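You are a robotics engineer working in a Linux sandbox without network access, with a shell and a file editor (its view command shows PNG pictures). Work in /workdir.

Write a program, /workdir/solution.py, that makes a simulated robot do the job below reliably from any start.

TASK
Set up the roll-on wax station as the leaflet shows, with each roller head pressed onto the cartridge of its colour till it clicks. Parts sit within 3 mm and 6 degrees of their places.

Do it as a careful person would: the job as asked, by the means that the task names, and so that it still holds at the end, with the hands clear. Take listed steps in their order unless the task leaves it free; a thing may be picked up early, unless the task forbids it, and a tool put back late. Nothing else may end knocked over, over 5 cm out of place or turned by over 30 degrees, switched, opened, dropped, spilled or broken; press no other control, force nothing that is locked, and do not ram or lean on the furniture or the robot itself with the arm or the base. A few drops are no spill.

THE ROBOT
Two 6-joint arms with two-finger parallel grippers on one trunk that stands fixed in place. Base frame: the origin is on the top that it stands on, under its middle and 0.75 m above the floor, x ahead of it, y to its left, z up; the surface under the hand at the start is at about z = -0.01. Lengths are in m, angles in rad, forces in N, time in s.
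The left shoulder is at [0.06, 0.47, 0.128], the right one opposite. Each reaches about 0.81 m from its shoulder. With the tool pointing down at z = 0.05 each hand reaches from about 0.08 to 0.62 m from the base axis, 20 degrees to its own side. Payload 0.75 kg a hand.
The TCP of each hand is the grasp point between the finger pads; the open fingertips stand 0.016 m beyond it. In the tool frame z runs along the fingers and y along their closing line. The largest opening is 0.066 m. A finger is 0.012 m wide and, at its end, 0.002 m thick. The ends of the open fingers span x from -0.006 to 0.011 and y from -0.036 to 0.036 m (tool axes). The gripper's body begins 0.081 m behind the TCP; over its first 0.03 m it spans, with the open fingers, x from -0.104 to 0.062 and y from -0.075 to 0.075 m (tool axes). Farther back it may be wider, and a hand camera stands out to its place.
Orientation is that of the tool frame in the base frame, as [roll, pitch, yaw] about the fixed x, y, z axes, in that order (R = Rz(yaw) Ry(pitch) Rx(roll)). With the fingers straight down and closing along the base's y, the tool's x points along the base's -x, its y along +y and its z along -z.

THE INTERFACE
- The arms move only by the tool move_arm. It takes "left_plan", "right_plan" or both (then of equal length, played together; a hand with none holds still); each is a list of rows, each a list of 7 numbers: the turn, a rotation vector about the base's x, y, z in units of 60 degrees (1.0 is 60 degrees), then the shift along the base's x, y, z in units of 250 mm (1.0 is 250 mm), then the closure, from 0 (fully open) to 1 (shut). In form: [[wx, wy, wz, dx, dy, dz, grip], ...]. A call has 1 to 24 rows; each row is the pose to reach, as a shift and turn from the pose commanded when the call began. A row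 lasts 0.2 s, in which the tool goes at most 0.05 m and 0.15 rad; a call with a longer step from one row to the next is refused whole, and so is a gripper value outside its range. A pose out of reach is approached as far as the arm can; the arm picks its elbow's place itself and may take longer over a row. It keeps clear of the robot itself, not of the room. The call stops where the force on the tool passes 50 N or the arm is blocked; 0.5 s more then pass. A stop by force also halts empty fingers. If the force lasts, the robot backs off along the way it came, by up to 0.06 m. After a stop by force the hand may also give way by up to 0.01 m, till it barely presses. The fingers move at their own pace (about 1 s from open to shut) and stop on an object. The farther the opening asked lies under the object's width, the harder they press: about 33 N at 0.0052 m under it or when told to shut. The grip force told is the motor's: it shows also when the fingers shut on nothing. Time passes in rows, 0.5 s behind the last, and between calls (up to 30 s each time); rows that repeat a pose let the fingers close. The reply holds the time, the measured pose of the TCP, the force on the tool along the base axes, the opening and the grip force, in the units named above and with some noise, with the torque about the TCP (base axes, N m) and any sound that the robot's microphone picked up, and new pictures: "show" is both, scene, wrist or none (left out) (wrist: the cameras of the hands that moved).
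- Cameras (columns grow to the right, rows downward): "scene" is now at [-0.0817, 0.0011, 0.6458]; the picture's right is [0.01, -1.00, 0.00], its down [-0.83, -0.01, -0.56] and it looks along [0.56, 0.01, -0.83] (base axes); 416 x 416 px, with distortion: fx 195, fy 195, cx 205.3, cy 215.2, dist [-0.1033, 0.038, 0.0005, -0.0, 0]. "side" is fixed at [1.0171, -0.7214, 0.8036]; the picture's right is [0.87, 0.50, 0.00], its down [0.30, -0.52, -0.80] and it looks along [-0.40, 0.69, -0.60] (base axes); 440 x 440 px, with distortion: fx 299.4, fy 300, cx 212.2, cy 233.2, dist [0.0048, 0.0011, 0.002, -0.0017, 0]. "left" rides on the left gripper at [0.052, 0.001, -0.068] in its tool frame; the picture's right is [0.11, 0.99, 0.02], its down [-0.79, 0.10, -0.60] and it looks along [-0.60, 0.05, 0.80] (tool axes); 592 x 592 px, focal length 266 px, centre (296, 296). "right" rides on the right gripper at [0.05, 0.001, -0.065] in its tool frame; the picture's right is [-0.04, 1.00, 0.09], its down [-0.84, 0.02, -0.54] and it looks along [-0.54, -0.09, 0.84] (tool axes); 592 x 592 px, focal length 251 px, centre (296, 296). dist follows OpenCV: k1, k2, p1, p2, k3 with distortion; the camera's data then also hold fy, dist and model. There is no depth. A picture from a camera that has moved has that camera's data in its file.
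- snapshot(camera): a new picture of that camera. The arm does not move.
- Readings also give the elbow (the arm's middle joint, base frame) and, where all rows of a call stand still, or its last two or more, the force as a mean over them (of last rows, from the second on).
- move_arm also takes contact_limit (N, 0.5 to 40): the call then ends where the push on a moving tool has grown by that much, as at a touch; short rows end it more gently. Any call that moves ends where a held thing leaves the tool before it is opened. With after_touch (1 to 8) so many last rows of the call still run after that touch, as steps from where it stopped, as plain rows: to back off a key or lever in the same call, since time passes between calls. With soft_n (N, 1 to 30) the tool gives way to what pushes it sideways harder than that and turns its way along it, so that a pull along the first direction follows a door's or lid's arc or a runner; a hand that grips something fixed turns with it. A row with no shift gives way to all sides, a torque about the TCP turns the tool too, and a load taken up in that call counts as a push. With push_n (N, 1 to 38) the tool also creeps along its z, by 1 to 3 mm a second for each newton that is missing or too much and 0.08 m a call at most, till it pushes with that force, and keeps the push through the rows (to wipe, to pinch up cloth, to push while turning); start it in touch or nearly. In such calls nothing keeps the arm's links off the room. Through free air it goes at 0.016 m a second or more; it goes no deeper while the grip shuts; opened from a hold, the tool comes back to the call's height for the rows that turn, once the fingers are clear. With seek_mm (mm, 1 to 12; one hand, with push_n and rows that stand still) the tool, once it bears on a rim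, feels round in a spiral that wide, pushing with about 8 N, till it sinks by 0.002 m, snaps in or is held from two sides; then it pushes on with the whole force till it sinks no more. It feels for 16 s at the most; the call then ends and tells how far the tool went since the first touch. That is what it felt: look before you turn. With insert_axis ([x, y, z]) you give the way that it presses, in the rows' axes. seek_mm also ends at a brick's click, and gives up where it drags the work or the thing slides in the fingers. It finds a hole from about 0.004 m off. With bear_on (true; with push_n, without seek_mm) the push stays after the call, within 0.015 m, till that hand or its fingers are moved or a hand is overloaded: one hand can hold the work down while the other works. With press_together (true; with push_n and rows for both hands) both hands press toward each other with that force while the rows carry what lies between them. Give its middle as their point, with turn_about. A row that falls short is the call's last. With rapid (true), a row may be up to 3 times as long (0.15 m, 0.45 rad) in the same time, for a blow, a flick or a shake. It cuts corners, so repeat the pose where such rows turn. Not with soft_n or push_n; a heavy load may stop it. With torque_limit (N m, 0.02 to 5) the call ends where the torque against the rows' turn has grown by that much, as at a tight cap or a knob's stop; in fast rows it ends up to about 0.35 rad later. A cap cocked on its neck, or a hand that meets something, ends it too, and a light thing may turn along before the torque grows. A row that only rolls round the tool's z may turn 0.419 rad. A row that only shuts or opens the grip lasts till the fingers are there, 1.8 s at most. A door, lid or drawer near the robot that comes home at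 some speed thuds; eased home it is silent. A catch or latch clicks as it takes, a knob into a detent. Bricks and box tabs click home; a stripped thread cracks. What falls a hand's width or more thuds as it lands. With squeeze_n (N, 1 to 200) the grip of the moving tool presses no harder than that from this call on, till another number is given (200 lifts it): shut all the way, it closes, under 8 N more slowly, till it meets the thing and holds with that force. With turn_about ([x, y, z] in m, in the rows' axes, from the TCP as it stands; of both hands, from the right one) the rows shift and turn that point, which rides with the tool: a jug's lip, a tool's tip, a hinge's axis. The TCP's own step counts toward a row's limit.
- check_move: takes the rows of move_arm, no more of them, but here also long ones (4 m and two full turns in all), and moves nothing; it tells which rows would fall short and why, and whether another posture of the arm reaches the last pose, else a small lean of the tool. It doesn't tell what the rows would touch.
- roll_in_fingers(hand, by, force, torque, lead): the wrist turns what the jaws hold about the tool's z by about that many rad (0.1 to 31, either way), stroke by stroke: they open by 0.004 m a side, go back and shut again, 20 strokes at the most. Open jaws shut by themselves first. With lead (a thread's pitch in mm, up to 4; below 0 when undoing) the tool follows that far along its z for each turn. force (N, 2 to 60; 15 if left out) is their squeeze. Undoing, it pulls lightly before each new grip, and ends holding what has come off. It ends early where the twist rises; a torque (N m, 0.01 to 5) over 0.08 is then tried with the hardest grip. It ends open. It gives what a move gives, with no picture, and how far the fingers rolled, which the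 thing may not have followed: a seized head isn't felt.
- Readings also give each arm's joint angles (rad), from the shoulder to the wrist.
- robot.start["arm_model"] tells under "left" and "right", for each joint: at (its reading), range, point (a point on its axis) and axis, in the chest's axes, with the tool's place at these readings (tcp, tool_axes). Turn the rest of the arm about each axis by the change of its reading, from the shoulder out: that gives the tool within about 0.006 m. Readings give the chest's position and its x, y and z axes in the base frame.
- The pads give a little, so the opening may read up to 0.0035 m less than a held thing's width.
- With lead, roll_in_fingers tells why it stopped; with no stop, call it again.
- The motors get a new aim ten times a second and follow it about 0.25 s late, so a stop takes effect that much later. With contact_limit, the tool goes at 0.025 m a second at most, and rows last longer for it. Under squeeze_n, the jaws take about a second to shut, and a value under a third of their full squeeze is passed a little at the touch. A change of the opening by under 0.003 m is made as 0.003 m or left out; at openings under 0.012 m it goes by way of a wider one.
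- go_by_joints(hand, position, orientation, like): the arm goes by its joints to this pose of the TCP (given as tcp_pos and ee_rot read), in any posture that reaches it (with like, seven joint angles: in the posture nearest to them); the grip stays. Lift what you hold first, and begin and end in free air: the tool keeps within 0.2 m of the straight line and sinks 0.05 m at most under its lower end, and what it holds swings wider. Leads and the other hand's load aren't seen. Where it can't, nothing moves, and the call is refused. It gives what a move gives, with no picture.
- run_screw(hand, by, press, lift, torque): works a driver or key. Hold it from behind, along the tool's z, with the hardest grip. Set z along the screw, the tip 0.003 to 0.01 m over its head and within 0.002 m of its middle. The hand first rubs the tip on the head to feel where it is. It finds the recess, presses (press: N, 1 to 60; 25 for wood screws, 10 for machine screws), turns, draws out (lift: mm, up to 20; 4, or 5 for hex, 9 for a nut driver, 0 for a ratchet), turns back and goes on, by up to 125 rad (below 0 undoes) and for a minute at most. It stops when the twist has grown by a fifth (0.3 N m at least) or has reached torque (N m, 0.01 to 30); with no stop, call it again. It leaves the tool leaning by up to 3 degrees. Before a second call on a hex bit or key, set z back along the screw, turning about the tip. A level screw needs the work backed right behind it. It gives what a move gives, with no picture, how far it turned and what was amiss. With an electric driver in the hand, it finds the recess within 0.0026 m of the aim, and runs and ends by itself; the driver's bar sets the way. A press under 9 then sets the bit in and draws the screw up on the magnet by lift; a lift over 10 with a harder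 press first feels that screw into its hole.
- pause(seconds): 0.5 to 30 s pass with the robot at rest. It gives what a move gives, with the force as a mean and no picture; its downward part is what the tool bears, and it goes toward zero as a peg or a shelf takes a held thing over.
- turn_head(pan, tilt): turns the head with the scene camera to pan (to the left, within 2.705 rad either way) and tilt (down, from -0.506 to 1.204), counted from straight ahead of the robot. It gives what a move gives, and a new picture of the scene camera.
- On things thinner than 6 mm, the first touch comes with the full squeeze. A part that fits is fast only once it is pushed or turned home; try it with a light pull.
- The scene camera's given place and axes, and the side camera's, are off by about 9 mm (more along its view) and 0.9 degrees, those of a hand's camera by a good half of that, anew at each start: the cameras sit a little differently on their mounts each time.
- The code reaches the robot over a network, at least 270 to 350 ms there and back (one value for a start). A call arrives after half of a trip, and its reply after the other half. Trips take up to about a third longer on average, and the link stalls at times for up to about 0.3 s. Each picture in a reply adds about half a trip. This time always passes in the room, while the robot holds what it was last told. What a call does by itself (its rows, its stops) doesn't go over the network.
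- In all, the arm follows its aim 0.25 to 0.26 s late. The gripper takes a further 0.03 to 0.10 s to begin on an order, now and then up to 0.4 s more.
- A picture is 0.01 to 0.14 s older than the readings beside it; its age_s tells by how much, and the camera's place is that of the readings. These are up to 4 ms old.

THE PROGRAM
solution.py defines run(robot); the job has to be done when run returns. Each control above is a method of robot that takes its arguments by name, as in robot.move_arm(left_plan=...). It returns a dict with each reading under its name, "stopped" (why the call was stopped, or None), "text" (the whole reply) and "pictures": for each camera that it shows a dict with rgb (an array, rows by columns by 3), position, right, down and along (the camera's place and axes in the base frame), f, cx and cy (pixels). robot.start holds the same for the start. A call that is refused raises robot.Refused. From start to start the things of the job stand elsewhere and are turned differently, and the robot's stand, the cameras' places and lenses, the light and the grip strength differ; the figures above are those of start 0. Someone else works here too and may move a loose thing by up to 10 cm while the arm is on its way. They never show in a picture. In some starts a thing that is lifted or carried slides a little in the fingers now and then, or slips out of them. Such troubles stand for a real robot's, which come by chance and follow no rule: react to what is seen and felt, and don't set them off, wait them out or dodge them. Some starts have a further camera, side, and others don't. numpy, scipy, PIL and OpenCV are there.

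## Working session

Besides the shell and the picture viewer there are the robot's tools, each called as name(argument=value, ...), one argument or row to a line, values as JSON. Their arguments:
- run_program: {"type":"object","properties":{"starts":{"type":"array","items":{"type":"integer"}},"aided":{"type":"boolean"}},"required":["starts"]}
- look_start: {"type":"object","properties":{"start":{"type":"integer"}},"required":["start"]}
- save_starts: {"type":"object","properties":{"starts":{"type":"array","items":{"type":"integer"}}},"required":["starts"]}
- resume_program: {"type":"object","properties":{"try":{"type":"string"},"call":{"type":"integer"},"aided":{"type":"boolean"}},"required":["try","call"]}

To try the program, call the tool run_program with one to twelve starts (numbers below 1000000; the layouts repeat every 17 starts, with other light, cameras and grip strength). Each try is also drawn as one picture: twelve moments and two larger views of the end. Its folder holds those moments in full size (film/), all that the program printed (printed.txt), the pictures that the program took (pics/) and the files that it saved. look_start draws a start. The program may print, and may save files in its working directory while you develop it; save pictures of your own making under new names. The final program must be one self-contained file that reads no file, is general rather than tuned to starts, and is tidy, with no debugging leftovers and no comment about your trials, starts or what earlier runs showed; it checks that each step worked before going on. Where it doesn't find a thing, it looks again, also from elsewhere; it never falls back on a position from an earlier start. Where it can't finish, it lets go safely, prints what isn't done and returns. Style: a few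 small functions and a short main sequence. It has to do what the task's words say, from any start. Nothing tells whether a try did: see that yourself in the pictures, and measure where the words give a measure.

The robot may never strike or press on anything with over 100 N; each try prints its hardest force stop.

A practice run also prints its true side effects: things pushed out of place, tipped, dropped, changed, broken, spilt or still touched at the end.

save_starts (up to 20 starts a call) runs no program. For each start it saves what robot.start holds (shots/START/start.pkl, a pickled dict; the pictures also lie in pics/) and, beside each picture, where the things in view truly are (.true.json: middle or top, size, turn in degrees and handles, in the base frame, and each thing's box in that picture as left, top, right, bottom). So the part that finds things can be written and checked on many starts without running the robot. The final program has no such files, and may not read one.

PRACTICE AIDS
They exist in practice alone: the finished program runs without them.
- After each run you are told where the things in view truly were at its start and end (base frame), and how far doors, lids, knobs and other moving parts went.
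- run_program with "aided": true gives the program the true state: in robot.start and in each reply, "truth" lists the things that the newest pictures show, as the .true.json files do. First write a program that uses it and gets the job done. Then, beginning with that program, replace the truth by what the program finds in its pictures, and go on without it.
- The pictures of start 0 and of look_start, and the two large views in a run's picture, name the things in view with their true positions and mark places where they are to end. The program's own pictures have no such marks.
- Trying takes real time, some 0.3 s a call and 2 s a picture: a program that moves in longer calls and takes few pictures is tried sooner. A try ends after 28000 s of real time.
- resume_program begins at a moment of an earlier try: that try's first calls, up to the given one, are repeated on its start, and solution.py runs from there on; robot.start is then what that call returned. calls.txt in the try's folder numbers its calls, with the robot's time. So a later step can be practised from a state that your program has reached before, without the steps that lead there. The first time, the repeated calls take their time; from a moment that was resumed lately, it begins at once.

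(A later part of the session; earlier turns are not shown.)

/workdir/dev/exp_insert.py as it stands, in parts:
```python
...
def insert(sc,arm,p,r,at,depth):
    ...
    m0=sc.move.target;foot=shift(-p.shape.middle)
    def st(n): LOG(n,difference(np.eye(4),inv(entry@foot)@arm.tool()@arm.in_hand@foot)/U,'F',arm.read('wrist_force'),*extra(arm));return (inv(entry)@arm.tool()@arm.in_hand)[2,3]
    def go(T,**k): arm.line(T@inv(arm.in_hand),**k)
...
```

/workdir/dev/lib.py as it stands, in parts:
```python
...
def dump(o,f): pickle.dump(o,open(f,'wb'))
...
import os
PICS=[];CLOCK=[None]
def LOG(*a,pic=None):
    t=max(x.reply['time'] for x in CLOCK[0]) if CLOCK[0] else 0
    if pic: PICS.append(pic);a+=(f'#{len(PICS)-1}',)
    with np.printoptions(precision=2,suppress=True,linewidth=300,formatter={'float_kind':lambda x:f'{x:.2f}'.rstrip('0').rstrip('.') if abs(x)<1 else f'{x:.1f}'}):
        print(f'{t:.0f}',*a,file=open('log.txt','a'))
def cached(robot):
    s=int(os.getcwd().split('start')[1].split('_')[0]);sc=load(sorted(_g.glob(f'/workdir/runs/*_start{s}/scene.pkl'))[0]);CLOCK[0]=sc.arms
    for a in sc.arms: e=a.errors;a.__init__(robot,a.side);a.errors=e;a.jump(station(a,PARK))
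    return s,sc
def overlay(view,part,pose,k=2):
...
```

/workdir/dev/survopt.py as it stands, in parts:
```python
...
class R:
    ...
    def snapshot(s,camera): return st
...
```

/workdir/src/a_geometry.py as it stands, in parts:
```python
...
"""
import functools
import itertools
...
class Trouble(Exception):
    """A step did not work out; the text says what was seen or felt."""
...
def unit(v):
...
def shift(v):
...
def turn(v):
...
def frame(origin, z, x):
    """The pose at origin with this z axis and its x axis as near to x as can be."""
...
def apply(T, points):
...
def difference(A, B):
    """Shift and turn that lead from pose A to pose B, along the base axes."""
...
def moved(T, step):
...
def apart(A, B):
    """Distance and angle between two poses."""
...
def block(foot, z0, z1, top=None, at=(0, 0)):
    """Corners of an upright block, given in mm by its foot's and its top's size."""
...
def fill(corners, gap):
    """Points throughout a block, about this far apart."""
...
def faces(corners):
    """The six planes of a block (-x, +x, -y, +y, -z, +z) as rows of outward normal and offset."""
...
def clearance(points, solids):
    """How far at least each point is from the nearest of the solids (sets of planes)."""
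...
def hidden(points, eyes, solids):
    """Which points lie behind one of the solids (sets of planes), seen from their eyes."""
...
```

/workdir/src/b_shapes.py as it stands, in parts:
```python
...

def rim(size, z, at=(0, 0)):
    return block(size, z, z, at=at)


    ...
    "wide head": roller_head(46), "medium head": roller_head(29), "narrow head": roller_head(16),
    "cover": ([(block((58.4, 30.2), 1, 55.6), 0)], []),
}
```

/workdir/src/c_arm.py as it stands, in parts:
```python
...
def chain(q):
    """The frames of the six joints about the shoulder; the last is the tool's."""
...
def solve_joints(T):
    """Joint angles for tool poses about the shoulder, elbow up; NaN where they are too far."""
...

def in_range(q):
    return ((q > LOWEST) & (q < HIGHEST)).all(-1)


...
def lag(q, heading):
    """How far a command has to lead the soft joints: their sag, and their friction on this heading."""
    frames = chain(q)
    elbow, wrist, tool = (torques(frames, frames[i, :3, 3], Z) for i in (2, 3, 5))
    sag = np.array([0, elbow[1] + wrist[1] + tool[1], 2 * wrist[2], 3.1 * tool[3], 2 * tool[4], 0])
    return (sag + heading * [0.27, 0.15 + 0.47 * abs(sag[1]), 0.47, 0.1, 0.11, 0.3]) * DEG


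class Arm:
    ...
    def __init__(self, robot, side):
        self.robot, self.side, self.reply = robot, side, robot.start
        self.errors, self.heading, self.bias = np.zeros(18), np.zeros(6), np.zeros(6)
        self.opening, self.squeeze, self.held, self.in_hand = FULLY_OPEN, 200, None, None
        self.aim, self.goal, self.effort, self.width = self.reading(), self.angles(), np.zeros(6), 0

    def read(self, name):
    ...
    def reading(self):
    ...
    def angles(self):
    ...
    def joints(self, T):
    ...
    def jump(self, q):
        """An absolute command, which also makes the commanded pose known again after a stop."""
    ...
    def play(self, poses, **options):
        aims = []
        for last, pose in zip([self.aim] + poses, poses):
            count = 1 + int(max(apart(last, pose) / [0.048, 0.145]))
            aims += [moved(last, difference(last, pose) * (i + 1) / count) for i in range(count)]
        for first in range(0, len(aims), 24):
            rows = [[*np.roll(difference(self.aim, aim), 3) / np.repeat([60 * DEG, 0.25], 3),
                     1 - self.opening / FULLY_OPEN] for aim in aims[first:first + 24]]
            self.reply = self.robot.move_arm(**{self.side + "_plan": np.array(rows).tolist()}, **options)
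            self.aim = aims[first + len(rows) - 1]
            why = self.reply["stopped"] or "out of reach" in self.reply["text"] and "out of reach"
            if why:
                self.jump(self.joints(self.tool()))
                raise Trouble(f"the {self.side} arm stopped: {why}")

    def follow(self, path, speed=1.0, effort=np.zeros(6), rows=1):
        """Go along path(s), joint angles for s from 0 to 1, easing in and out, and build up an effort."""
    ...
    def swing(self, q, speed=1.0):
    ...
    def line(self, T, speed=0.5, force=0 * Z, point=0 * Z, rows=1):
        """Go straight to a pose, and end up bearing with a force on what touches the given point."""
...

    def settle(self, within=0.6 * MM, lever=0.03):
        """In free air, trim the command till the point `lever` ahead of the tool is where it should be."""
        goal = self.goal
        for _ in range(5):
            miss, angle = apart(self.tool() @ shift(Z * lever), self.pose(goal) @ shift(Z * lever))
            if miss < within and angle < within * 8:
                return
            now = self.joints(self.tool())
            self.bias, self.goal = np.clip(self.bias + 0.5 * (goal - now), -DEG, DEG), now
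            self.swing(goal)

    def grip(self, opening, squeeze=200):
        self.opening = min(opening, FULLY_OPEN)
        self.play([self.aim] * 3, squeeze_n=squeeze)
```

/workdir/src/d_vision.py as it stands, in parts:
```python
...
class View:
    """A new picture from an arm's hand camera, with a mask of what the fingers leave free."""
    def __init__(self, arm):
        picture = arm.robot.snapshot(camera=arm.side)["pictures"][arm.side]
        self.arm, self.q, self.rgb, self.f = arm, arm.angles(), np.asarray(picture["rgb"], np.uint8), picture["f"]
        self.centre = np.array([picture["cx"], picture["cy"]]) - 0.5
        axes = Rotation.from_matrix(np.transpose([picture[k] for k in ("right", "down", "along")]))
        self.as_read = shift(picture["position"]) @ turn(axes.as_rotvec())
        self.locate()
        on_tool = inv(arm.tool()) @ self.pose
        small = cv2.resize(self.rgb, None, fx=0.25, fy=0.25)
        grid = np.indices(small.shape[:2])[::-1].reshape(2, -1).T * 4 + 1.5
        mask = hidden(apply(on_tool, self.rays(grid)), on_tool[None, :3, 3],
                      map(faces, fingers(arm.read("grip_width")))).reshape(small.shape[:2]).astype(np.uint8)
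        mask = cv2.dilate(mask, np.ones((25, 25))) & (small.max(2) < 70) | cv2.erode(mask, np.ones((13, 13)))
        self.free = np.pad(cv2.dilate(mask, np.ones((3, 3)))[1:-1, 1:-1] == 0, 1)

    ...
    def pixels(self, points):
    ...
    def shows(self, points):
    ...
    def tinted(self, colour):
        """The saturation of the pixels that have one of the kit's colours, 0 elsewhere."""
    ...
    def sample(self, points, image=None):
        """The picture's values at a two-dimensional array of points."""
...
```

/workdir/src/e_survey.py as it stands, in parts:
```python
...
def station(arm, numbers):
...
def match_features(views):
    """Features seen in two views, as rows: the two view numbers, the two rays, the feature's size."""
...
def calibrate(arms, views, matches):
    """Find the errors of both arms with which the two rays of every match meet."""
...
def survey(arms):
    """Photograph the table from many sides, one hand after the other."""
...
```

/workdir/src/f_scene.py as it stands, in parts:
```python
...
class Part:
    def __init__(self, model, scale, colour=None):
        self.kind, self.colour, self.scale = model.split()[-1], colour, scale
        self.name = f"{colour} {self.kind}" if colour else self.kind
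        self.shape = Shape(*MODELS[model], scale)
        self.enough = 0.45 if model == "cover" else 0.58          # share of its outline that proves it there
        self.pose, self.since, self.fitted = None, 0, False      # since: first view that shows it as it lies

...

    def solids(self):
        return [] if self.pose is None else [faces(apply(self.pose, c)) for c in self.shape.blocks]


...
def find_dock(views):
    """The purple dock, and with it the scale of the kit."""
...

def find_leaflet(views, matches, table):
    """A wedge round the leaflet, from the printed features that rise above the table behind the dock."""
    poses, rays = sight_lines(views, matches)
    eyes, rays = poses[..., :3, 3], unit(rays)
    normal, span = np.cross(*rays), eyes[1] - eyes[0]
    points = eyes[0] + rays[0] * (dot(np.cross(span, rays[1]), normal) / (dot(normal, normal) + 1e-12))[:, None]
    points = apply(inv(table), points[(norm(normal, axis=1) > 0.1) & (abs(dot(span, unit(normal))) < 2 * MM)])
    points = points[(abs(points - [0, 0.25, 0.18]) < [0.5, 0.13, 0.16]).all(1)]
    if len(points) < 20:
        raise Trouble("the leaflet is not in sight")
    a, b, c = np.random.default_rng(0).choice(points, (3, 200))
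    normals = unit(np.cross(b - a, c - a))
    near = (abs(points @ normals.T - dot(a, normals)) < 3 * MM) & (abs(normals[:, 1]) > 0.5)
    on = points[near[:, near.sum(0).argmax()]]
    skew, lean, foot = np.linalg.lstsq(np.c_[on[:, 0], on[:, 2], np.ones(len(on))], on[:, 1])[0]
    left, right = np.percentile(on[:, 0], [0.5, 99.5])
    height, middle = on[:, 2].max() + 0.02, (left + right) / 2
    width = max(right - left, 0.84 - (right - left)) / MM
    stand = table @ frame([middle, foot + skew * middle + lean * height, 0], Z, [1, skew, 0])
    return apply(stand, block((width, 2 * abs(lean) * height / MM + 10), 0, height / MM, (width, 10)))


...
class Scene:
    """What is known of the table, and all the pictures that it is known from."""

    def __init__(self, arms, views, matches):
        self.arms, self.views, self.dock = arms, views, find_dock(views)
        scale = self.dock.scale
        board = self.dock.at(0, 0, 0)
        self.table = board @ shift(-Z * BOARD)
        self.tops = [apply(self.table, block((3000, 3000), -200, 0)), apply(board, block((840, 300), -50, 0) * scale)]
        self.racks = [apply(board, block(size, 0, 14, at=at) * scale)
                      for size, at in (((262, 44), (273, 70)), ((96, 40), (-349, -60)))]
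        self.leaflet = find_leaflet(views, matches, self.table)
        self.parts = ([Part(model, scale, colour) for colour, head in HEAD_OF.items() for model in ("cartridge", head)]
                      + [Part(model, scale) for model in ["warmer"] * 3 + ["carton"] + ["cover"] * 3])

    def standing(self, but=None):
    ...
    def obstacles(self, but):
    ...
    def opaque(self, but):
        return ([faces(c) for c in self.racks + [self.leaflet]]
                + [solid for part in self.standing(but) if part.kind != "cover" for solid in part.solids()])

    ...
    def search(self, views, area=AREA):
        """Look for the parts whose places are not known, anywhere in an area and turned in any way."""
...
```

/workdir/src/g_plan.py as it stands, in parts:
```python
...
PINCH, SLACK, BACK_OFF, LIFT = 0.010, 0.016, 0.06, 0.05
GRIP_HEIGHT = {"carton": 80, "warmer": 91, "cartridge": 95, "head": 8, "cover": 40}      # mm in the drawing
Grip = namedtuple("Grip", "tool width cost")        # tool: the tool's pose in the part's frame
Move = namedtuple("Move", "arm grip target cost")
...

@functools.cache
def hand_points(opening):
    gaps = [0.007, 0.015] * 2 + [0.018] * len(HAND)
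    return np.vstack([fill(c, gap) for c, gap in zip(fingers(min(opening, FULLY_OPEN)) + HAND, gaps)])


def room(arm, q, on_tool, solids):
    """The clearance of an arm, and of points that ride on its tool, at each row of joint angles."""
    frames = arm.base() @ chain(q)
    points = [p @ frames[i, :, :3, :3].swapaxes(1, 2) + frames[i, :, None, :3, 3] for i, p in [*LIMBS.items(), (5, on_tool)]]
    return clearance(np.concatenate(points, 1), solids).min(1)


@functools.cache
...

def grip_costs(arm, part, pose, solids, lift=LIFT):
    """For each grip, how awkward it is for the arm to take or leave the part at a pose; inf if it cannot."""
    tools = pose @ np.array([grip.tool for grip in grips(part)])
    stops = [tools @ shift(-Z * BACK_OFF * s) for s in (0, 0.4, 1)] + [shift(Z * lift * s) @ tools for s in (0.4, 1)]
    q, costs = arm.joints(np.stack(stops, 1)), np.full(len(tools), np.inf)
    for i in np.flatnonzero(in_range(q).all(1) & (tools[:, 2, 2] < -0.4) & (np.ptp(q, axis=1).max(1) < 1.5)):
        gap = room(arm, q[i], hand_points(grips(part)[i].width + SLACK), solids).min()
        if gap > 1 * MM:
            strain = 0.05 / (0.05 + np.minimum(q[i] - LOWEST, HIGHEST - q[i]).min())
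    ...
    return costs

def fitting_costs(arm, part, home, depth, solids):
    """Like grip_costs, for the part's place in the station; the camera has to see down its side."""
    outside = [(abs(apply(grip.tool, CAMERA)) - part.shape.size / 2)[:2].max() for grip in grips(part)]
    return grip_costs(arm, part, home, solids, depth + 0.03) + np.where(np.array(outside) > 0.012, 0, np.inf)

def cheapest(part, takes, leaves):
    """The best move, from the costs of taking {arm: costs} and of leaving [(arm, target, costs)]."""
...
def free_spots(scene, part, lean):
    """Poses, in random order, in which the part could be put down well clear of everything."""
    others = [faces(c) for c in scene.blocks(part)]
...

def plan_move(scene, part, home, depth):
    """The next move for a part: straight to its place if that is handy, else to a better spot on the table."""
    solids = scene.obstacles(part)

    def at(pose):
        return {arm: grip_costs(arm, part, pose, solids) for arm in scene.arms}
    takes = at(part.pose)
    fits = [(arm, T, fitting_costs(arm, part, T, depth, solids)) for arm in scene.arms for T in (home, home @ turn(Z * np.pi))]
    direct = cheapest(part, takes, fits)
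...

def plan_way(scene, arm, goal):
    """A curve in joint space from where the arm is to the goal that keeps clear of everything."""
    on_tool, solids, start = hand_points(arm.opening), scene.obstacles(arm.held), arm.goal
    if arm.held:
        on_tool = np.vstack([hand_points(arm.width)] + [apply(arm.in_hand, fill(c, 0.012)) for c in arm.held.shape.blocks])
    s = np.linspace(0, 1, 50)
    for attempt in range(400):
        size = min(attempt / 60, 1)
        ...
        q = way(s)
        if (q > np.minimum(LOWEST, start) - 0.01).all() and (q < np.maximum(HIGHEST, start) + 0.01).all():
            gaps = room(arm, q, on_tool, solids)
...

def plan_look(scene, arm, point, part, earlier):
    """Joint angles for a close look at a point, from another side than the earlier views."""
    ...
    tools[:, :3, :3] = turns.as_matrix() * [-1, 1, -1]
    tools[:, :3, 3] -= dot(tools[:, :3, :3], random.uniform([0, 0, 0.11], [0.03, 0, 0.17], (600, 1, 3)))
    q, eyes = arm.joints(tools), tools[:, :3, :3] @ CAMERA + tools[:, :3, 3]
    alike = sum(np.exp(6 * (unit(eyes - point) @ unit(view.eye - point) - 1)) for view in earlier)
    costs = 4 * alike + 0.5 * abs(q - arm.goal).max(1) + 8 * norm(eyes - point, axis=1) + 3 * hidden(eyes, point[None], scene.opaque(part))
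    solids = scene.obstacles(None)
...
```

```bash
cd /workdir && cat > dev/ed.py <<'E'
def sub(f,*pairs):
    p=[x for x in __import__('glob').glob(f'/workdir/src/{f}*.py')][0];s=open(p).read()
    for a,b in zip(pairs[::2],pairs[1::2]):
        if isinstance(a,tuple):
            i=s.index(a[0]);j=s.index(a[1],i+1) if a[1] else len(s);s=s[:i]+b+s[j:]
        else:
            assert s.count(a)==1,(s.count(a),a);s=s.replace(a,b)
    open(p,'w').write(s)
E
cd dev && python3 - <<'E'
from ed import sub
sub('c_',('    def settle(','    def grip('),'''    def take_stock(self, learn=0.0):
        """Go on from where the joints really are; in free air, learn a share of what they missed."""
        now = self.joints(self.tool())
        self.bias = np.clip(self.bias + learn * (self.goal - now), -0.5 * DEG, 0.5 * DEG)
        self.goal, self.heading = now, np.zeros(6)

    def settle(self, within, point=0 * Z):
        """In free air, trim the command till a point that rides on the tool is level with its goal."""
        goal = self.goal
        for _ in range(5):
            if norm((apply(self.tool(), point) - apply(self.pose(goal), point)) * [1, 1, 0.3]) < within:
                return
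            self.take_stock(0.25)
            self.swing(goal)

    def carry(self, T, speed=0.3, force=0 * Z, rows=1):
        """Like line, for the pose of the part in the hand."""
        self.line(T @ inv(self.in_hand), speed, force, T[:3, 3], rows)

    def load(self):
        return self.tool() @ self.in_hand

''','[0.27, 0.15 + 0.47 * abs(sag[1]), 0.47, 0.1, 0.11, 0.3]','[0.3, 0.08 + 0.52 * abs(sag[1]), 0.42, 0.1, 0.11, 0.25]',
'''                self.jump(self.joints(self.tool()))
''','''                LOG("STOP", why, self.read("wrist_force"), self.read("grip_width"))  #DEV
                self.jump(self.joints(self.tool()))
''','''            self.aim = aims[first + len(rows) - 1]
''','''            self.aim, self.clicked = aims[first + len(rows) - 1], self.clicked or "click" in self.reply["text"]
            HEARD(self)  #DEV
''','''        self.aim, self.goal, self.effort, self.width = self.reading(), self.angles(), np.zeros(6), 0
''','''        self.aim, self.goal, self.effort, self.clicked = self.reading(), self.angles(), np.zeros(6), False
''','self.opening, self.squeeze, self.held, self.in_hand = FULLY_OPEN, 200, None, None','self.opening, self.held, self.in_hand, self.width = FULLY_OPEN, None, None, 0')
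sub('d_','''        picture = arm.robot.snapshot(camera=arm.side)["pictures"][arm.side]
''','''        arm.reply = {**arm.reply, **arm.robot.snapshot(camera=arm.side)}
        picture = arm.reply["pictures"][arm.side]
''','''        on_tool = inv(arm.tool()) @ self.pose
''','''        on_tool = inv(arm.tool()) @ self.pose
        self.on_tool = on_tool  #DEV
''')
sub('b_','''

def rim(''','''def rim(''','''    "cover": ([(block((58.4, 30.2), 1, 55.6), 0)], []),
}
''','''    "cover": ([(block((58.4, 30.2), 1, 55.6), 0)], []),
}
# The height at which each part's foot rests in its holder, and how far it slides to get there.
SEATS = {"carton": (15.5, 24.5), "warmer": (15.5, 24.5), "cartridge": (15.5, 84.5), "head": (100, 10), "cover": (100, 48)}
''')
sub('f_',('        self.pose, self.since','    def at('),'''        self.pose = self.last_seen = self.holder = self.place = None
        self.fitted = False

''','''    def solids(self):
''','''    def home(self):
        return self.holder.at(*self.place, SEATS[self.kind][0]) @ shift(self.shape.middle)

    def depth(self):
        return SEATS[self.kind][1] * MM * self.scale

    def lose(self, pose):
        self.pose, self.last_seen, self.fitted = None, pose, False

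    def solids(self):
''','''        return ([faces(c) for c in self.racks + [self.leaflet]]
''','''        held = [apply(arm.load(), c) for arm in self.arms if arm.held not in (None, but) for c in arm.held.shape.blocks]
        return ([faces(c) for c in self.racks + [self.leaflet] + held]
''','self.arms, self.views, self.dock = arms, views, find_dock(views)','self.arms, self.dock = arms, find_dock(views)',
'"""What is known of the table, and all the pictures that it is known from."""','"""What is known of the things on the table."""',
'''def find_leaflet(''','''def bay_colours(dock, views):
    """The colour that belongs in each bay, from the dots in front of the bays."""
    dots = np.array([[dock.at(x + dx, -44, 40)[:3, 3] for dx in (-2, 0, 2)] for x, _ in BAYS])
    votes = {colour: sum((view.shows(dots) & (view.sample(dots, view.tinted(colour)) > 0)).sum(1) for view in views)
             for colour in HEAD_OF}
    LOG("dots", votes)  #DEV
    return max(itertools.permutations(HEAD_OF), key=lambda order: sum(votes[c][i] for i, c in enumerate(order)))


def find_leaflet(''')
sub('g_','GRIP_HEIGHT = {"carton": 80, "warmer": 91, "cartridge": 95, "head": 8, "cover": 40}      # mm in the drawing',
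'GRIP_HEIGHTS = {"carton": [80], "warmer": [88], "cartridge": [94, 98], "head": [8, 11], "cover": [40]}     # mm',
('@functools.cache\ndef grips','def grip_costs'),'''@functools.cache
def grips(part):
    """All the ways to hold a part: by its broad faces or its narrow ones, with the hand at any angle."""
    found, solids, heights = [], [faces(c) for c in part.shape.blocks], GRIP_HEIGHTS[part.kind]
    for height, axis, angle in itertools.product(heights, (Y, -Y, X, -X), np.arange(0, 360, 6) * DEG):
        along, width = turn(axis * angle)[:3, 2], abs(axis) @ part.shape.size
        tool = frame(Z * height * MM * part.scale - part.shape.middle - along * PINCH, along, np.cross(axis, along))
        if width < FULLY_OPEN + 0.5 * MM and clearance(apply(tool, hand_points(width + SLACK)), solids).min() > -0.5 * MM:
            found.append(Grip(tool, width, 2 * abs(axis[0]) + 0.3 * (height - heights[0])))
    return found


''','def fitting_costs(arm, part, home, depth, solids):','def fitting_costs(arm, part, home, solids):','solids, depth + 0.03)','solids, part.depth() + 0.03)',
'def plan_move(scene, part, home, depth):','def plan_move(scene, part):','''    solids = scene.obstacles(part)

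''','''    solids, home = scene.obstacles(part), part.home()

''','fitting_costs(arm, part, T, depth, solids)','fitting_costs(arm, part, T, solids)',
'def plan_look(scene, arm, point, part, earlier):','def plan_look(scene, arm, point, earlier, distance):',
'random.uniform([0, 0, 0.11], [0.03, 0, 0.17], (600, 1, 3))','random.uniform([0, 0, distance], [0.03, 0, distance + 0.06], (600, 1, 3))',
'3 * hidden(eyes, point[None], scene.opaque(part))','3 * hidden(eyes, point + 0.04 * unit(eyes - point), scene.opaque(None))')
E
cat > /workdir/src/h_skills.py <<'E'


# ---------------------------------------------------------------- keeping track of the things

def travel(scene, arm, goal):
    """Move an arm through free air, once the other one is out of the way."""
    for other in scene.arms:
        if other is not arm:
            park(scene, other)
    arm.bias = np.zeros(6)
    arm.follow(plan_way(scene, arm, goal))


def park(scene, arm):
    if abs(arm.goal - station(arm, PARK)).max() > 0.05:
        arm.follow(plan_way(scene, arm, station(arm, PARK)))


def look(scene, arm, point, count=1, views=(), distance=0.11):
    views = list(views)
    for _ in range(count):
        travel(scene, arm, plan_look(scene, arm, point, views, distance))
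        views.append(View(arm))
    return views


def nearest_arm(scene, point):
    return min(scene.arms, key=lambda arm: norm(point - SHOULDERS[arm.side]))


def best_fit(scene, part, views, trials, about):
    """The best fit from (pose, doubt) trials, with its share of outline found; the first is favoured."""
    solids, fits = scene.opaque(part), []
    for pose, doubt in trials:
        reaches = (6, 4, 3, 2, 1, 1) if fits else (3, 2, 1, 1)
        pose, found, count = fit(part.shape, pose, views, solids, reaches, doubt, about)
        fits.append(((found.sum() + 2) / (count.sum() + 4) - 0.06 * bool(fits), pose))
    share, pose = max(fits, key=lambda pair: pair[0])
    LOG("  fit", part.name, difference(np.eye(4), inv(about) @ pose @ inv(trials[0][0]) @ about) / U, f"{fits[0][0]:.2f} {share:.2f}", count, pic=(views[-1], part, pose))  #DEV
    return pose, share


def confirm(scene, part, views):
    """Measure a standing or lying thing anew; tell whether it is still about where it was."""
    trials = [(part.pose, (0.7, 0.7, 0.4, 0.15, 0.15, 0.7)), (part.pose, (5, 5, 0.4, 0.15, 0.15, 5))]
    pose, share = best_fit(scene, part, views, trials, shift(part.pose[:3, 3]))
    if share > 0.8 * part.enough:
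        part.pose = pose
    return part.pose is pose


def move_station(scene, before):
    """What is fitted goes along with the dock."""
    for part in scene.parts:
        if part.fitted:
            part.pose = scene.dock.pose @ inv(before) @ part.pose


def track_dock(scene, views):
    before = scene.dock.pose
    scene.stale = not confirm(scene, scene.dock, views)
    if scene.stale:
        raise Trouble("the dock is not where it was seen")
    move_station(scene, before)


def review(scene, view):
    """Give up the places of loose parts that a close picture should show and does not."""
    for part in scene.standing(scene.dock):
        if not part.fitted and norm(part.pose[:3, 3] - view.eye) < 0.3:
            _, found, count = fit(part.shape, part.pose, [view], scene.opaque(part), (2, 1, 1), (1,) * 6)
            if count[0] > 40 and found[0] < 0.5 * part.enough * count[0]:
                LOG("REVIEW lost", part.name, found / count, count, pic=(view, part, part.pose))  #DEV
                part.lose(part.pose)


def search_table(scene):
    """Photograph the whole table again, and find the dock and all loose parts anew."""
    views, before = [], scene.dock.pose
    LOG("SEARCH TABLE")  #DEV
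    for arm, numbers in itertools.product(scene.arms, SURVEY):
        with contextlib.suppress(Trouble):
            travel(scene, arm, station(arm, numbers + random.uniform(-1, 1, 6) * [1, 1, 0, 4, 4, 15]))
            views.append(View(arm))
    scene.dock.pose, scene.stale = find_dock(views).pose, False
    move_station(scene, before)
    for part in scene.standing(scene.dock):
        if not part.fitted and not confirm(scene, part, views):
            part.lose(part.pose)
    KEEP("table", scene, views)  #DEV
    scene.search(views)


def search_nearby(scene):
    """Look for each part that has just gone missing round the place where it was last seen."""
    for part in scene.parts:
        if part.pose is None and part.last_seen is not None:
            point = part.last_seen[:3, 3] * [1, 1, 0] + Z * 0.04
            views = look(scene, nearest_arm(scene, point), point, 8, distance=0.17)
            KEEP("near", scene, views)  #DEV
            scene.search(views, np.clip(point[:2] + [[-0.22], [0.22]], *AREA))
            LOG("SEARCH NEAR", part.name, point, part.pose is not None and (part.pose[:3, 3], part.pose[2, :3], part.share))  #DEV
        part.last_seen = None


def in_place(scene, arm, part):
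    """Look whether a part sits in its place in the station."""
    views = look(scene, arm, apply(part.home(), Z * part.shape.size[2] / 2), 2)
    track_dock(scene, views)
    home = part.home()
    pose, share = best_fit(scene, part, views, [(home, (1.5, 1.5, 2, 0.4, 0.4, 2)), (home, (3, 3, 5, 2, 2, 5))],
                           home @ shift(Z * part.shape.size[2] / 2))
    LOG("IN PLACE", part.name, difference(np.eye(4), inv(home) @ pose) / U)  #DEV
    if share > 0.8 * part.enough:
        part.pose = pose
    return part.pose is pose and all(apart(home, pose) < [2.8 * MM, 5 * DEG])


# ---------------------------------------------------------------- handling the parts

SQUEEZE = {"carton": 12, "cover": 12}       # N; the other parts are sturdy


def measure_in_hand(scene, arm):
    """Measure how the part sits in the fingers, where it may have slid."""
    part, view = arm.held, View(arm)
    pinch = arm.tool() @ shift(Z * PINCH)
    slides = [pinch @ shift([x, 0, z]) @ turn(Y * angle) @ inv(pinch)
              for x, z, angle in itertools.product((0, -0.007, 0.007), (0, 0.008), (0, -0.15, 0.15))]
    trials = [(arm.load(), (0.7, 0.5, 0.7, 0.5, 1, 0.4))] + [(T @ arm.load(), (6, 0.7, 6, 0.7, 8, 0.7)) for T in slides]
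    pose, share = best_fit(scene, part, [view], trials, pinch)
    if share < 0.6 * part.enough:
        raise Trouble("it cannot be made out in the fingers")
    arm.in_hand = inv(arm.tool()) @ pose
    return view


def grasp(scene, part, arm, grip, views):
    """Close in on a part, making sure on the way that it is still there, and shut the fingers on it."""
    travel(scene, arm, arm.joints(part.pose @ grip.tool @ shift(-Z * BACK_OFF)))
    arm.opening = min(grip.width + SLACK, FULLY_OPEN)
    nearest = apply(inv(grip.tool), part.shape.corners)[:, 2].min()
    arm.line(part.pose @ grip.tool @ shift(Z * max(nearest - 0.02, -BACK_OFF)))
    view = View(arm)
    if not (confirm(scene, part, [view]) and confirm(scene, part, views + [view])):
        part.lose(part.pose)
        raise Trouble("it is no longer where it was seen")
    tool = part.pose @ grip.tool
    arm.line(tool @ shift(Z * max(nearest - 0.02, -BACK_OFF)))
    arm.settle(0.5 * MM + (arm.opening - grip.width) / 12)
    arm.line(tool, 0.2)
    arm.settle(1 * MM)
    LOG("at grip", difference(tool, arm.tool()) / U)  #DEV
    arm.grip(0, SQUEEZE.get(part.kind, 200))
    arm.width = float(arm.read("grip_width"))
    LOG("gripped", arm.width, round(grip.width, 4), arm.read("grasp_force"), difference(tool, arm.tool()) / U)  #DEV
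    if not -4.5 * MM < arm.width - grip.width < 3 * MM or apart(tool, arm.tool())[0] > 7 * MM:
        part.lose(part.pose)
        raise Trouble(f"the fingers missed it and shut to {arm.width / MM:.0f} mm")
    arm.in_hand = moved(np.eye(4), difference(np.eye(4), inv(arm.tool()) @ tool) * [1, 0, 1, 0, 1, 0]) @ inv(grip.tool)
    arm.held, arm.clicked, part.pose = part, False, None


def let_go(arm):
    """Stop pressing, open the fingers a little and draw them back."""
    arm.take_stock()
    arm.line(shift(-Z * MM) @ arm.tool(), rows=2)
    arm.held.pose, arm.held = arm.load(), None
    arm.grip(arm.width + SLACK * 0.8)
    arm.line(arm.tool() @ shift(-Z * BACK_OFF), 0.3)
    arm.opening = FULLY_OPEN


def height_over(arm, pose):
    return (inv(pose) @ arm.load())[2, 3]


def put_down(scene, arm, spot):
    part = arm.held
    travel(scene, arm, arm.joints(shift(Z * LIFT) @ spot @ inv(arm.in_hand)))
    for height in (0.012, -0.003):
        measure_in_hand(scene, arm)
        arm.carry(shift(Z * height) @ spot, 0.15)
    LOG("put down", difference(spot, arm.load()) / U, arm.read("wrist_force"))  #DEV
    if apart(spot, arm.load())[0] > 8 * MM:
        raise Trouble("something is in the way where it was to be put down")
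    let_go(arm)
    part.pose = spot


def feel_for_seat(scene, arm, way_round):
    """Tap the part on the mouth of its seat, in a slowly widening pattern, till it sinks in."""
    part = arm.held
    for tap in range(40):
        track_dock(scene, [measure_in_hand(scene, arm)])
        aside = 0.35 * MM * max(tap - 2, 0) ** 0.5 * turn(Z * 2.4 * tap)[:3, 0]
        mouth = part.home() @ way_round @ shift(aside + Z * part.depth())
        arm.carry(mouth @ shift(Z * 3 * MM), 0.2)
        arm.settle(0.6 * MM, apply(arm.in_hand, -part.shape.middle))
        before = FOOT(arm, mouth @ shift(-aside))  #DEV
        arm.carry(mouth @ shift(-Z * 6 * MM), 0.06)
        LOG("TAP", part.kind, tap, aside[:2] / MM, before[:3], FOOT(arm, mouth @ shift(-aside)), arm.read("wrist_force"))  #DEV
        if height_over(arm, mouth) < -3 * MM:
            return shift((arm.load() - mouth)[:3, 3] * [1, 1, 0]) @ mouth @ shift(-Z * part.depth())
        arm.carry(mouth @ shift(Z * 6 * MM))
    raise Trouble("it does not go into its seat")


def push_home(arm, home):
    """Slide the part down to its floor; a head is pressed ever harder till it clicks."""
    head = arm.held.kind == "head"
    arm.carry(home, 0.15)
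    for force in (6, 12, 18, 24, 30, 35, 40) if head else (3, 6, 9):
        arm.carry(home, force=-Z * force, rows=3)
        LOG("push", force, FOOT(arm, home), arm.read("wrist_force"))  #DEV
        if arm.clicked if head else height_over(arm, home) < 1.5 * MM:
            return arm.carry(home, rows=1 + force // 6)
    arm.carry(home, rows=6)
    raise Trouble("it did not click" if head else f"it sticks {height_over(arm, home) / MM:.0f} mm above its floor")


def insert(scene, arm, target):
    part = arm.held
    travel(scene, arm, arm.joints(shift(Z * (part.depth() + 0.028)) @ target @ inv(arm.in_hand)))
    way_round = turn(Z * np.pi * (target[:3, 0] @ part.home()[:3, 0] < 0))
    push_home(arm, feel_for_seat(scene, arm, way_round))
    let_go(arm)


def advance(scene, part):
    """Take a part once: to its place if a hand can do that, else to a handier spot on the table."""
    move, direct = plan_move(scene, part)
    LOG("=====", part.name, move.arm.side, "direct" if direct else f"relay {move.target[:2, 3]}", f"cost {move.cost:.1f} width {move.grip.width:.3f} tilt", np.arccos(-np.array([part.pose, move.target])[:, 2, :3] @ move.grip.tool[:3, 2]) / DEG)  #DEV
    views = look(scene, move.arm, part.pose[:3, 3])
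    review(scene, views[0])
    if any(other.last_seen is not None for other in scene.parts):
        return
    grasp(scene, part, move.arm, move.grip, views)
    move.arm.carry(shift(Z * LIFT) @ move.arm.load())
    measure_in_hand(scene, move.arm)
    (insert if direct else put_down)(scene, move.arm, move.target)
    part.fitted = direct and in_place(scene, move.arm, part)


def recover(scene, arm):
    """After trouble: get the hand clear and empty, with what it still holds put down in a free spot."""
    part = arm.held
    if part and arm.read("grip_width") < arm.width / 2:
        part.lose(arm.load())
        part = arm.held = None
    if not part and arm.opening == 0:
        arm.grip(arm.read("grip_width") + SLACK)
    if part or arm.opening < FULLY_OPEN or arm.tool()[2, 3] < 0.13:
        arm.take_stock()
        arm.line(plan_retreat(scene, arm), 0.3)
    if part:
        put_down(scene, arm, plan_put_down(scene, arm))
    arm.opening = FULLY_OPEN
E
cat > /workdir/src/i_main.py <<'E'


# ---------------------------------------------------------------- the job

def clear_hands(scene):
    for arm in scene.arms:
        for _ in range(4):
            try:
                recover(scene, arm)
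                break
            except Trouble as trouble:
                print(f"Freeing the {arm.side} hand: {trouble}.")
                LOG("TROUBLE recover", trouble)  #DEV


def choose(scene, name, holder, place, failures):
    """The loose part of that name to go on with, searched for if need be."""
    search_nearby(scene)
    alike = [part for part in scene.parts if part.name == name and not part.fitted]
    if scene.stale or all(part.pose is None for part in alike):
        search_table(scene)
    for part in alike:
        part.holder, part.place = holder, place
    alike = [part for part in alike if part.pose is not None]
    if not alike:
        raise Trouble("it is nowhere in sight")
    return min(alike, key=lambda part: min(direct_move(scene, part).cost, 15) + 4 * failures.count(part))


def install(scene, name, holder, place=(0, 0)):
    """Bring a part of that name to a place on its holder, and return it once it is seen to sit there."""
    failures = []
    for _ in range(10):
        part = None
        try:
            part = choose(scene, name, holder, place, failures)
            advance(scene, part)
            if part.fitted:
                return part
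        except Trouble as trouble:
            print(f"The {name}: {trouble}.")
            LOG("TROUBLE", name, trouble)  #DEV
            failures.append(part)
            clear_hands(scene)
            if failures.count(None) > 2 or any(arm.held for arm in scene.arms):
                break
    raise Trouble(f"the {name} could not be fitted")


def far_bay_first(scene, kind):
    """The bays, from the end that is away from the parts, so that no hand reaches over fitted ones."""
    side = sum(apply(inv(scene.dock.pose), part.pose[:3, 3])[0] for part in scene.standing() if part.kind == kind)
    return sorted(BAYS, key=lambda bay: bay[0] * side)


def assemble(scene, colours):
    """The leaflet's steps, in their order."""
    install(scene, "carton", scene.dock, SLOT)
    warmers = {bay: install(scene, "warmer", scene.dock, bay) for bay in far_bay_first(scene, "warmer")}
    cartridges = {bay: install(scene, f"{colours[bay]} cartridge", warmers[bay]) for bay in far_bay_first(scene, "cartridge")}
    for bay in far_bay_first(scene, "head"):
        install(scene, f"{colours[bay]} head", cartridges[bay])
    for bay in far_bay_first(scene, "cover"):
        install(scene, "cover", warmers[bay])


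def run(robot):
    arms, scene = [Arm(robot, side) for side in SHOULDERS], None
    CLOCK[0] = arms  #DEV
    try:
        views = survey(arms)
        matches = match_features(views)
        calibrate(arms, views, matches)
        dump((arms, views, matches, None), "survey.pkl")  #DEV
        scene = Scene(arms, views, matches)
        scene.search(views)
        scene.volume = None; dump(scene, "scene.pkl"); LOG("found", [round(getattr(p, "share", 0) * 100) for p in scene.parts])  #DEV
        assemble(scene, dict(zip(BAYS, bay_colours(scene.dock, views))))
        print("The wax station is set up.")
    except Trouble as trouble:
        left = ", ".join(part.name for part in scene.parts if not part.fitted) if scene else "all parts"
        print(f"Not finished: {trouble}. Not fitted: {left}.")
    for arm in arms if scene else ():
        with contextlib.suppress(Trouble):
            park(scene, arm)
E
python3 - <<'E'
from ed import sub
sub('a_','import functools','import contextlib\nimport functools')
sub('f_','self.arms, self.dock = arms, find_dock(views)','self.arms, self.dock, self.stale = arms, find_dock(views), False')
sub('g_',('def plan_move','def plan_way'),'''def takes_and_fits(scene, part):
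    """The costs of taking a part where it is, and of fitting it in its place either way round."""
    solids, homes = scene.obstacles(part), [part.home(), part.home() @ turn(Z * np.pi)]
    return ({arm: grip_costs(arm, part, part.pose, solids) for arm in scene.arms},
            [(arm, home, fitting_costs(arm, part, home, solids)) for arm in scene.arms for home in homes])


def direct_move(scene, part):
    return cheapest(part, *takes_and_fits(scene, part))


def plan_move(scene, part):
    """The next move for a part: straight to its place if that is handy, else to a better spot on the table."""
    solids, (takes, fits) = scene.obstacles(part), takes_and_fits(scene, part)
    best = direct = cheapest(part, takes, fits)
    least = min(costs.min() for _, _, costs in fits) + min(costs.min() for costs in takes.values()) + DETOUR
    for count, spot in enumerate(itertools.islice(free_spots(scene, part, np.eye(4)), 150)):
        if best.cost <= least + 2 + count / 10:
            break
        there = {arm: grip_costs(arm, part, spot, solids) for arm in scene.arms}
        first = cheapest(part, takes, [(arm, spot, there[arm]) for arm in there])
        cost = first.cost + DETOUR + cheapest(part, there, fits).cost
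        best = first._replace(cost=cost) if cost < best.cost else best
    if best.cost == np.inf and least < np.inf:
        spots = [spot for axis in (X, Y) for spot in itertools.islice(free_spots(scene, part, turn(axis * np.pi / 2)), 30)]
        best = cheapest(part, takes, [(arm, T, grip_costs(arm, part, T, solids)) for T in spots for arm in scene.arms] + fits)
    if best.cost == np.inf:
        raise Trouble("neither hand can get at it")
    return best, best is direct


def riding(arm):
    """Points of the hand and of what it holds, in the tool frame."""
    if not arm.held:
        return hand_points(arm.opening)
    return np.vstack([hand_points(arm.width)] + [apply(arm.in_hand, fill(c, 0.012)) for c in arm.held.shape.blocks])


def plan_retreat(scene, arm):
    """A pose in free air, straight up with a part in the hand and straight back without."""
    way = Z if arm.held else -arm.tool()[:3, 2]
    tools = np.array([shift(way * length) @ arm.tool() for length in np.arange(0, 0.13, 0.01)])
    q = arm.joints(tools)
    count = 1 + np.cumprod(((q > LOWEST - 0.1) & (q < HIGHEST + 0.1)).all(1)[1:]).sum()
    return tools[np.minimum(room(arm, q[:count], riding(arm), scene.obstacles(None)), 0.03).argmax()]


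def plan_put_down(scene, arm):
    """A free spot for the part in the hand, upright if the grip allows."""
    solids = scene.obstacles(None)
    for lean in (0 * X, X, -X, Y, -Y, 2 * X):
        for spot in free_spots(scene, arm.held, turn(lean * np.pi / 2)):
            q = arm.joints(np.array([spot, shift(Z * LIFT) @ spot]) @ inv(arm.in_hand))
            if in_range(q).all() and room(arm, q, hand_points(arm.width + SLACK), solids).min() > 0:
                return spot
    raise Trouble("there is no spot to put it down")


''','''    on_tool, solids, start = hand_points(arm.opening), scene.obstacles(arm.held), arm.goal
    if arm.held:
        on_tool = np.vstack([hand_points(arm.width)] + [apply(arm.in_hand, fill(c, 0.012)) for c in arm.held.shape.blocks])
    s = np.linspace(0, 1, 50)
''','''    on_tool, solids, start, s = riding(arm), scene.obstacles(None), arm.goal, np.linspace(0, 1, 50)
    if not (in_range(goal, 0.1) and room(arm, goal[None], on_tool, solids)[0] > 0):
        raise Trouble(f"the {arm.side} arm cannot get there")
''','''if (q > np.minimum(LOWEST, start) - 0.01).all() and (q < np.maximum(HIGHEST, start) + 0.01).all():''','if in_range(q, 0.11).all():',
'((q > LOWEST - 0.1) & (q < HIGHEST + 0.1)).all(1)[1:]','in_range(q[1:], 0.1)',
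'Grip = namedtuple(','DETOUR = 2          # cost of putting a part down on its way\nGrip = namedtuple(')
sub('c_','''def in_range(q):
    return ((q > LOWEST) & (q < HIGHEST)).all(-1)''','''def in_range(q, extra=0.0):
    return ((q > LOWEST - extra) & (q < HIGHEST + extra)).all(-1)''')
sub('h_','''    travel(scene, arm, arm.joints(part.pose @ grip.tool @ shift(-Z * BACK_OFF)))
    arm.opening = min(grip.width + SLACK, FULLY_OPEN)
''','''    arm.opening = min(grip.width + SLACK, FULLY_OPEN)
    travel(scene, arm, arm.joints(part.pose @ grip.tool @ shift(-Z * BACK_OFF)))
''')
E
python3 - <<'E'
s=open('/workdir/dev/lib.py').read()
s=s.replace("if pic: PICS.append(pic);a+=(f'#{len(PICS)-1}',)","if pic and not MOCK: PICS.append(0);a+=(f'#{len(PICS)-1}',);os.makedirs('ov',exist_ok=True);cv2.imwrite(f'ov/{len(PICS)-1}.jpg',overlay(*pic))")
s=s.replace("PICS=[];","MOCK=[];PICS=[];")
s+='''def FOOT(arm,T): f=shift(-arm.held.shape.middle);return difference(np.eye(4),inv(T@f)@arm.load()@f)/U
def HEARD(arm):
    x=[l for l in arm.reply['text'].split('\\n') if l and not l.startswith(('time','left_','right_','chest','head pan'))]
    if x: LOG('HEARD',*x)
def KEEP(n,scene,views):
    if not MOCK: scene.volume=None;dump((scene,views),f'{n}_{max(a.reply["time"] for a in scene.arms):.0f}.pkl')
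'''
open('/workdir/dev/lib.py','w').write(s)
E
cat > mock.py <<'E'
import lib;from lib import *
MOCK.append(1)
class R:
    Refused=ValueError
    def __init__(s,arms): s.arms={a.side:a for a in arms};s.start={**arms[0].reply,'time':0};s.r=dict(s.start);s.cmd={};s.q={a.side:a.angles() for a in arms}
    def to(s,side,T):
        q=solve_joints(inv(shift(SHOULDERS[side]))@T);assert not np.isnan(q).any()
        c=q-lag(q,np.zeros(6));w=lag(q,np.ones(6))-lag(q,np.zeros(6));s.q[side]=q=np.clip(s.q[side],c-w,c+w);s.cmd[side]=T;A=shift(SHOULDERS[side])@chain(q)[5]
        sg=np.take([-1 if side=='left' else 1,1],[0,1,1,0,1,0])
        s.r.update({side+'_tcp_pos':A[:3,3],side+'_ee_rot':Rotation.from_matrix(A[:3,:3]).as_euler('xyz'),side+'_joint angles':np.insert(q*sg,2,0),'stopped':None,'text':'left_click'})
    def go_by_joints(s,hand,position,orientation): s.to(hand,shift(position)@turn(Rotation.from_euler('xyz',orientation).as_rotvec()));return dict(s.r)
    def move_arm(s,**k):
        side='left' if 'left_plan' in k else 'right';T=s.cmd[side];P=np.array(k[side+'_plan']);assert len(P)<=24 and 0<=P[0,6]<=1
        for r in P: N=moved(T,np.r_[r[3:6]*.25,r[:3]*60*DEG]);assert all(apart(s.cmd[side],N)<[.05,.15]);s.to(side,N)
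        s.r['time']+=0.9+0.2*len(P);s.r[side+'_grip_width']=W[0] if r[6]==1 else (1-r[6])*.066;return dict(s.r)
W=[0];g=lib.grasp
def grasp(scene,part,arm,grip,*a): W[0]=grip.width;g(scene,part,arm,grip,*a)
lib.grasp=grasp
def vinit(s,arm):
    s.arm=arm;s.f=260;s.centre=np.array([295.5]*2);s.pose=arm.tool()@frame(CAMERA,np.array([-.57,0,.82]),Y);s.eye=s.pose[:3,3];s.free=np.pad(np.ones((146,146),bool),1)
View.__init__=vinit
def mfit(shape,start,views,solids=(),*a,**k): return start,np.ones(len(views))*50,np.ones(len(views))*50
lib.fit=mfit
if __name__=='__main__':
  for s in sys.argv[1:]:
    os.makedirs(f'/tmp/m{s}',exist_ok=True);os.chdir(f'/tmp/m{s}');open('log.txt','w');t=time.time()
    sc=load(sorted(lib._g.glob(f'/workdir/runs/*_start{s}/scene.pkl'))[0]);fix(sc);r=R(sc.arms);CLOCK[0]=sc.arms
    for a in sc.arms: e=a.errors;a.__init__(r,a.side);a.errors=e;a.jump(station(a,PARK))
    try: assemble(sc,dict(zip(BAYS,HEAD_OF)));[park(sc,a) for a in sc.arms];res='ok'
    except Trouble as e: res=e
    L=[l.strip() for l in open('log.txt') if '=====' in l]
    print(s,res,f'cpu {time.time()-t:.0f} sim {r.r["time"]:.0f} moves {len(L)}',*['\n   '+l.split('===== ')[1] for l in L if 'relay' in l or float(l.split('cost ')[1].split()[0])>6.5][:8],flush=True)
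E
cat >> lib.py <<'E'
def fix(sc):
    sc.stale=False
    for p in sc.parts: p.last_seen=None
E
sed -i 's/;CLOCK\[0\]=sc.arms$/;CLOCK[0]=sc.arms;fix(sc)/' lib.py
python3 -c "
import pickle;m=pickle.load(open('/workdir/shots/0/start.pkl','rb'))['arm_model']['left'];print(str(m)[:900])"
export OMP_NUM_THREADS=1; echo 0 1 2 3 4 5 6 7 8 | xargs -n1 -P2 python3 mock.py 2>&1 | uniq -c | tail -70
```

```text
{'at': [0.51225, -0.02827, 0.0, 1.494, -0.00035, 1.69751, 0.50807], 'range': [[-3.05433, 3.05433], [-1.81514, 1.22173], [0.0, 0.0], [0.03491, 3.10669], [-3.05433, 3.05433], [-1.8326, 2.19911], [-3.05433, 3.05433]], 'point': [[0.06, 0.47, -0.048], [0.06, 0.47, 0.0], [0.06, 0.47, 0.0], [0.1045, 0.445, 0.3016], [0.2779, 0.3475, 0.3226], [0.3646, 0.2988, 0.3331], [0.3626, 0.2999, 0.2283]], 'axis': [[0.0, 0.0, -1.0], [0.4901, 0.8717, 0.0], [0.0, 0.0, 0.0], [0.4901, 0.8717, 0.0], [-0.8669, 0.4874, -0.1048], [0.4901, 0.8717, 0.0003], [0.0187, -0.0108, 0.9998]], 'slides': [False, False, False, False, False, False, False], 'tcp': [0.3609, 0.3009, 0.1334], 'tool_axes': [[-0.9998, 0.0032, 0.0179], [0.0034, 0.9999, 0.0107], [-0.0179, 0.0108, -0.9998]]}
      1 1 ok cpu 43 sim 755 moves 15 
      1    green cartridge right relay [ 0.16 -0.03] cost 6.9 width 0.050 tilt [5.9 6.0] 
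      1    green cartridge right relay [ 0.18 -0.21] cost 13.1 width 0.050 tilt [24.0 65.9]
      1 0 ok cpu 45 sim 727 moves 14 
      1    green cartridge right relay [ 0.2  -0.08] cost 7.5 width 0.049 tilt [12.0 11.9] 
      1    green cartridge right direct cost 12.8 width 0.049 tilt [36.1 54.0] 
      1    yellow head right direct cost 11.0 width 0.049 tilt [41.6 66.0]
      1 3 ok cpu 22 sim 751 moves 14 
      1    yellow head right relay [0.13 0.05] cost 10.2 width 0.024 tilt [0.01 0.1]
     10 The cover: neither hand can get at it.
      1 4 the cover could not be fitted cpu 22 sim 649 moves 12 
      1    cover right direct cost 8.9 width 0.057 tilt [42.2 48.4]
      1 5 ok cpu 63 sim 746 moves 16 
      1    green cartridge right relay [0.12 0.1 ] cost 6.7 width 0.050 tilt [0.3 0.13] 
      1    green cartridge right relay [ 0.3  -0.44] cost 12.7 width 0.050 tilt [35.9 54.1] 
      1    pink head right relay [ 0.32 -0.43] cost 7.5 width 0.050 tilt [19.1 0.13] 
      1    pink head right direct cost 9.0 width 0.050 tilt [41.9 48.1]
      1 2 ok cpu 138 sim 850 moves 19 
      1    pink head right relay [ 0.15 -0.06] cost 6.9 width 0.048 tilt [20.6 0.27] 
      1    pink head right relay [ 0.14 -0.08] cost 6.5 width 0.048 tilt [0.27 0.27] 
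      1    pink head right relay [ 0.23 -0.08] cost 6.5 width 0.048 tilt [0.27 0.27] 
      1    pink head right relay [ 0.24 -0.07] cost 6.5 width 0.048 tilt [0.27 0.27] 
      1    pink head right relay [ 0.13 -0.11] cost 6.5 width 0.048 tilt [0.27 0.27] 
      1    pink head right relay [ 0.34 -0.31] cost 6.5 width 0.048 tilt [0.27 0.27] 
      1    pink head right direct cost 9.1 width 0.048 tilt [41.7 47.7]
      1 7 ok cpu 15 sim 666 moves 13
     10 The warmer: neither hand can get at it.
      1 8 the warmer could not be fitted cpu 7 sim 156 moves 3
      1 6 ok cpu 151 sim 855 moves 20 
      1    yellow head right relay [ 0.24 -0.1 ] cost 7.3 width 0.048 tilt [4.4 11.9] 
      1    yellow head right relay [ 0.24 -0.09] cost 6.5 width 0.048 tilt [0.14 0.14] 
      1    yellow head right relay [0.16 0.03] cost 6.5 width 0.048 tilt [0.14 0.14] 
      1    yellow head left relay [0.43 0.25] cost 6.5 width 0.048 tilt [0.14 0.14] 
      1    yellow head left relay [0.39 0.17] cost 6.5 width 0.048 tilt [0.14 0.14] 
      1    yellow head left relay [0.41 0.19] cost 6.5 width 0.048 tilt [0.14 0.14] 
      1    yellow head left relay [0.43 0.25] cost 6.5 width 0.048 tilt [0.14 0.14] 
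      1    yellow head left direct cost 9.1 width 0.048 tilt [42.1 47.9]
```

```bash
cd /workdir/dev && cat > t.py <<'E'
from lib import *
ims=[]
def draw(v,blocks):
    im=np.ascontiguousarray(v.rgb[...,::-1])
    for c in blocks:
        for i,j in itertools.combinations(range(8),2):
            if (SIGNS[i]!=SIGNS[j]).sum()==1:
                P=np.linspace(c[i],c[j],60);P=P[(P-v.eye)@v.pose[:3,2]>0.02]
                for a in v.pixels(P): cv2.circle(im,tuple(a.clip(-9,999).astype(int)),1,(0,0,255),-1)
    return im
if __name__=='__main__':
  for s,pt in ((4,[.12,.38,.03]),(8,[.54,.27,.02])):
    sc=load(f'/workdir/runs/007_start{s}/scene.pkl');pt=np.array(pt)
    V=sorted([v for v in sc.views if v.shows(pt+SIGNS*0.03).all()],key=lambda v:norm(v.eye-pt))
    ims+=[draw(v,ROBOT+[sc.leaflet]) for v in V[:5:2]]
  cv2.imwrite('/workdir/v/a.png',np.vstack([np.hstack(ims[:3]),np.hstack(ims[3:])]))
E
python3 t.py; cp t.py drawblocks.py
```

```text
Traceback (most recent call last):
  File "/workdir/dev/t.py", line 16, in <module>
    cv2.imwrite('/workdir/v/a.png',np.vstack([np.hstack(ims[:3]),np.hstack(ims[3:])]))
                                   ~~~~~~~~~^^^^^^^^^^^^^^^^^^^^^^^^^^^^^^^^^^^^^^^^^
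ValueError: all the input array dimensions except for the concatenation axis must match exactly, but along dimension 1, the array at index 0 has size 1776 and the array at index 1 has size 1184
```

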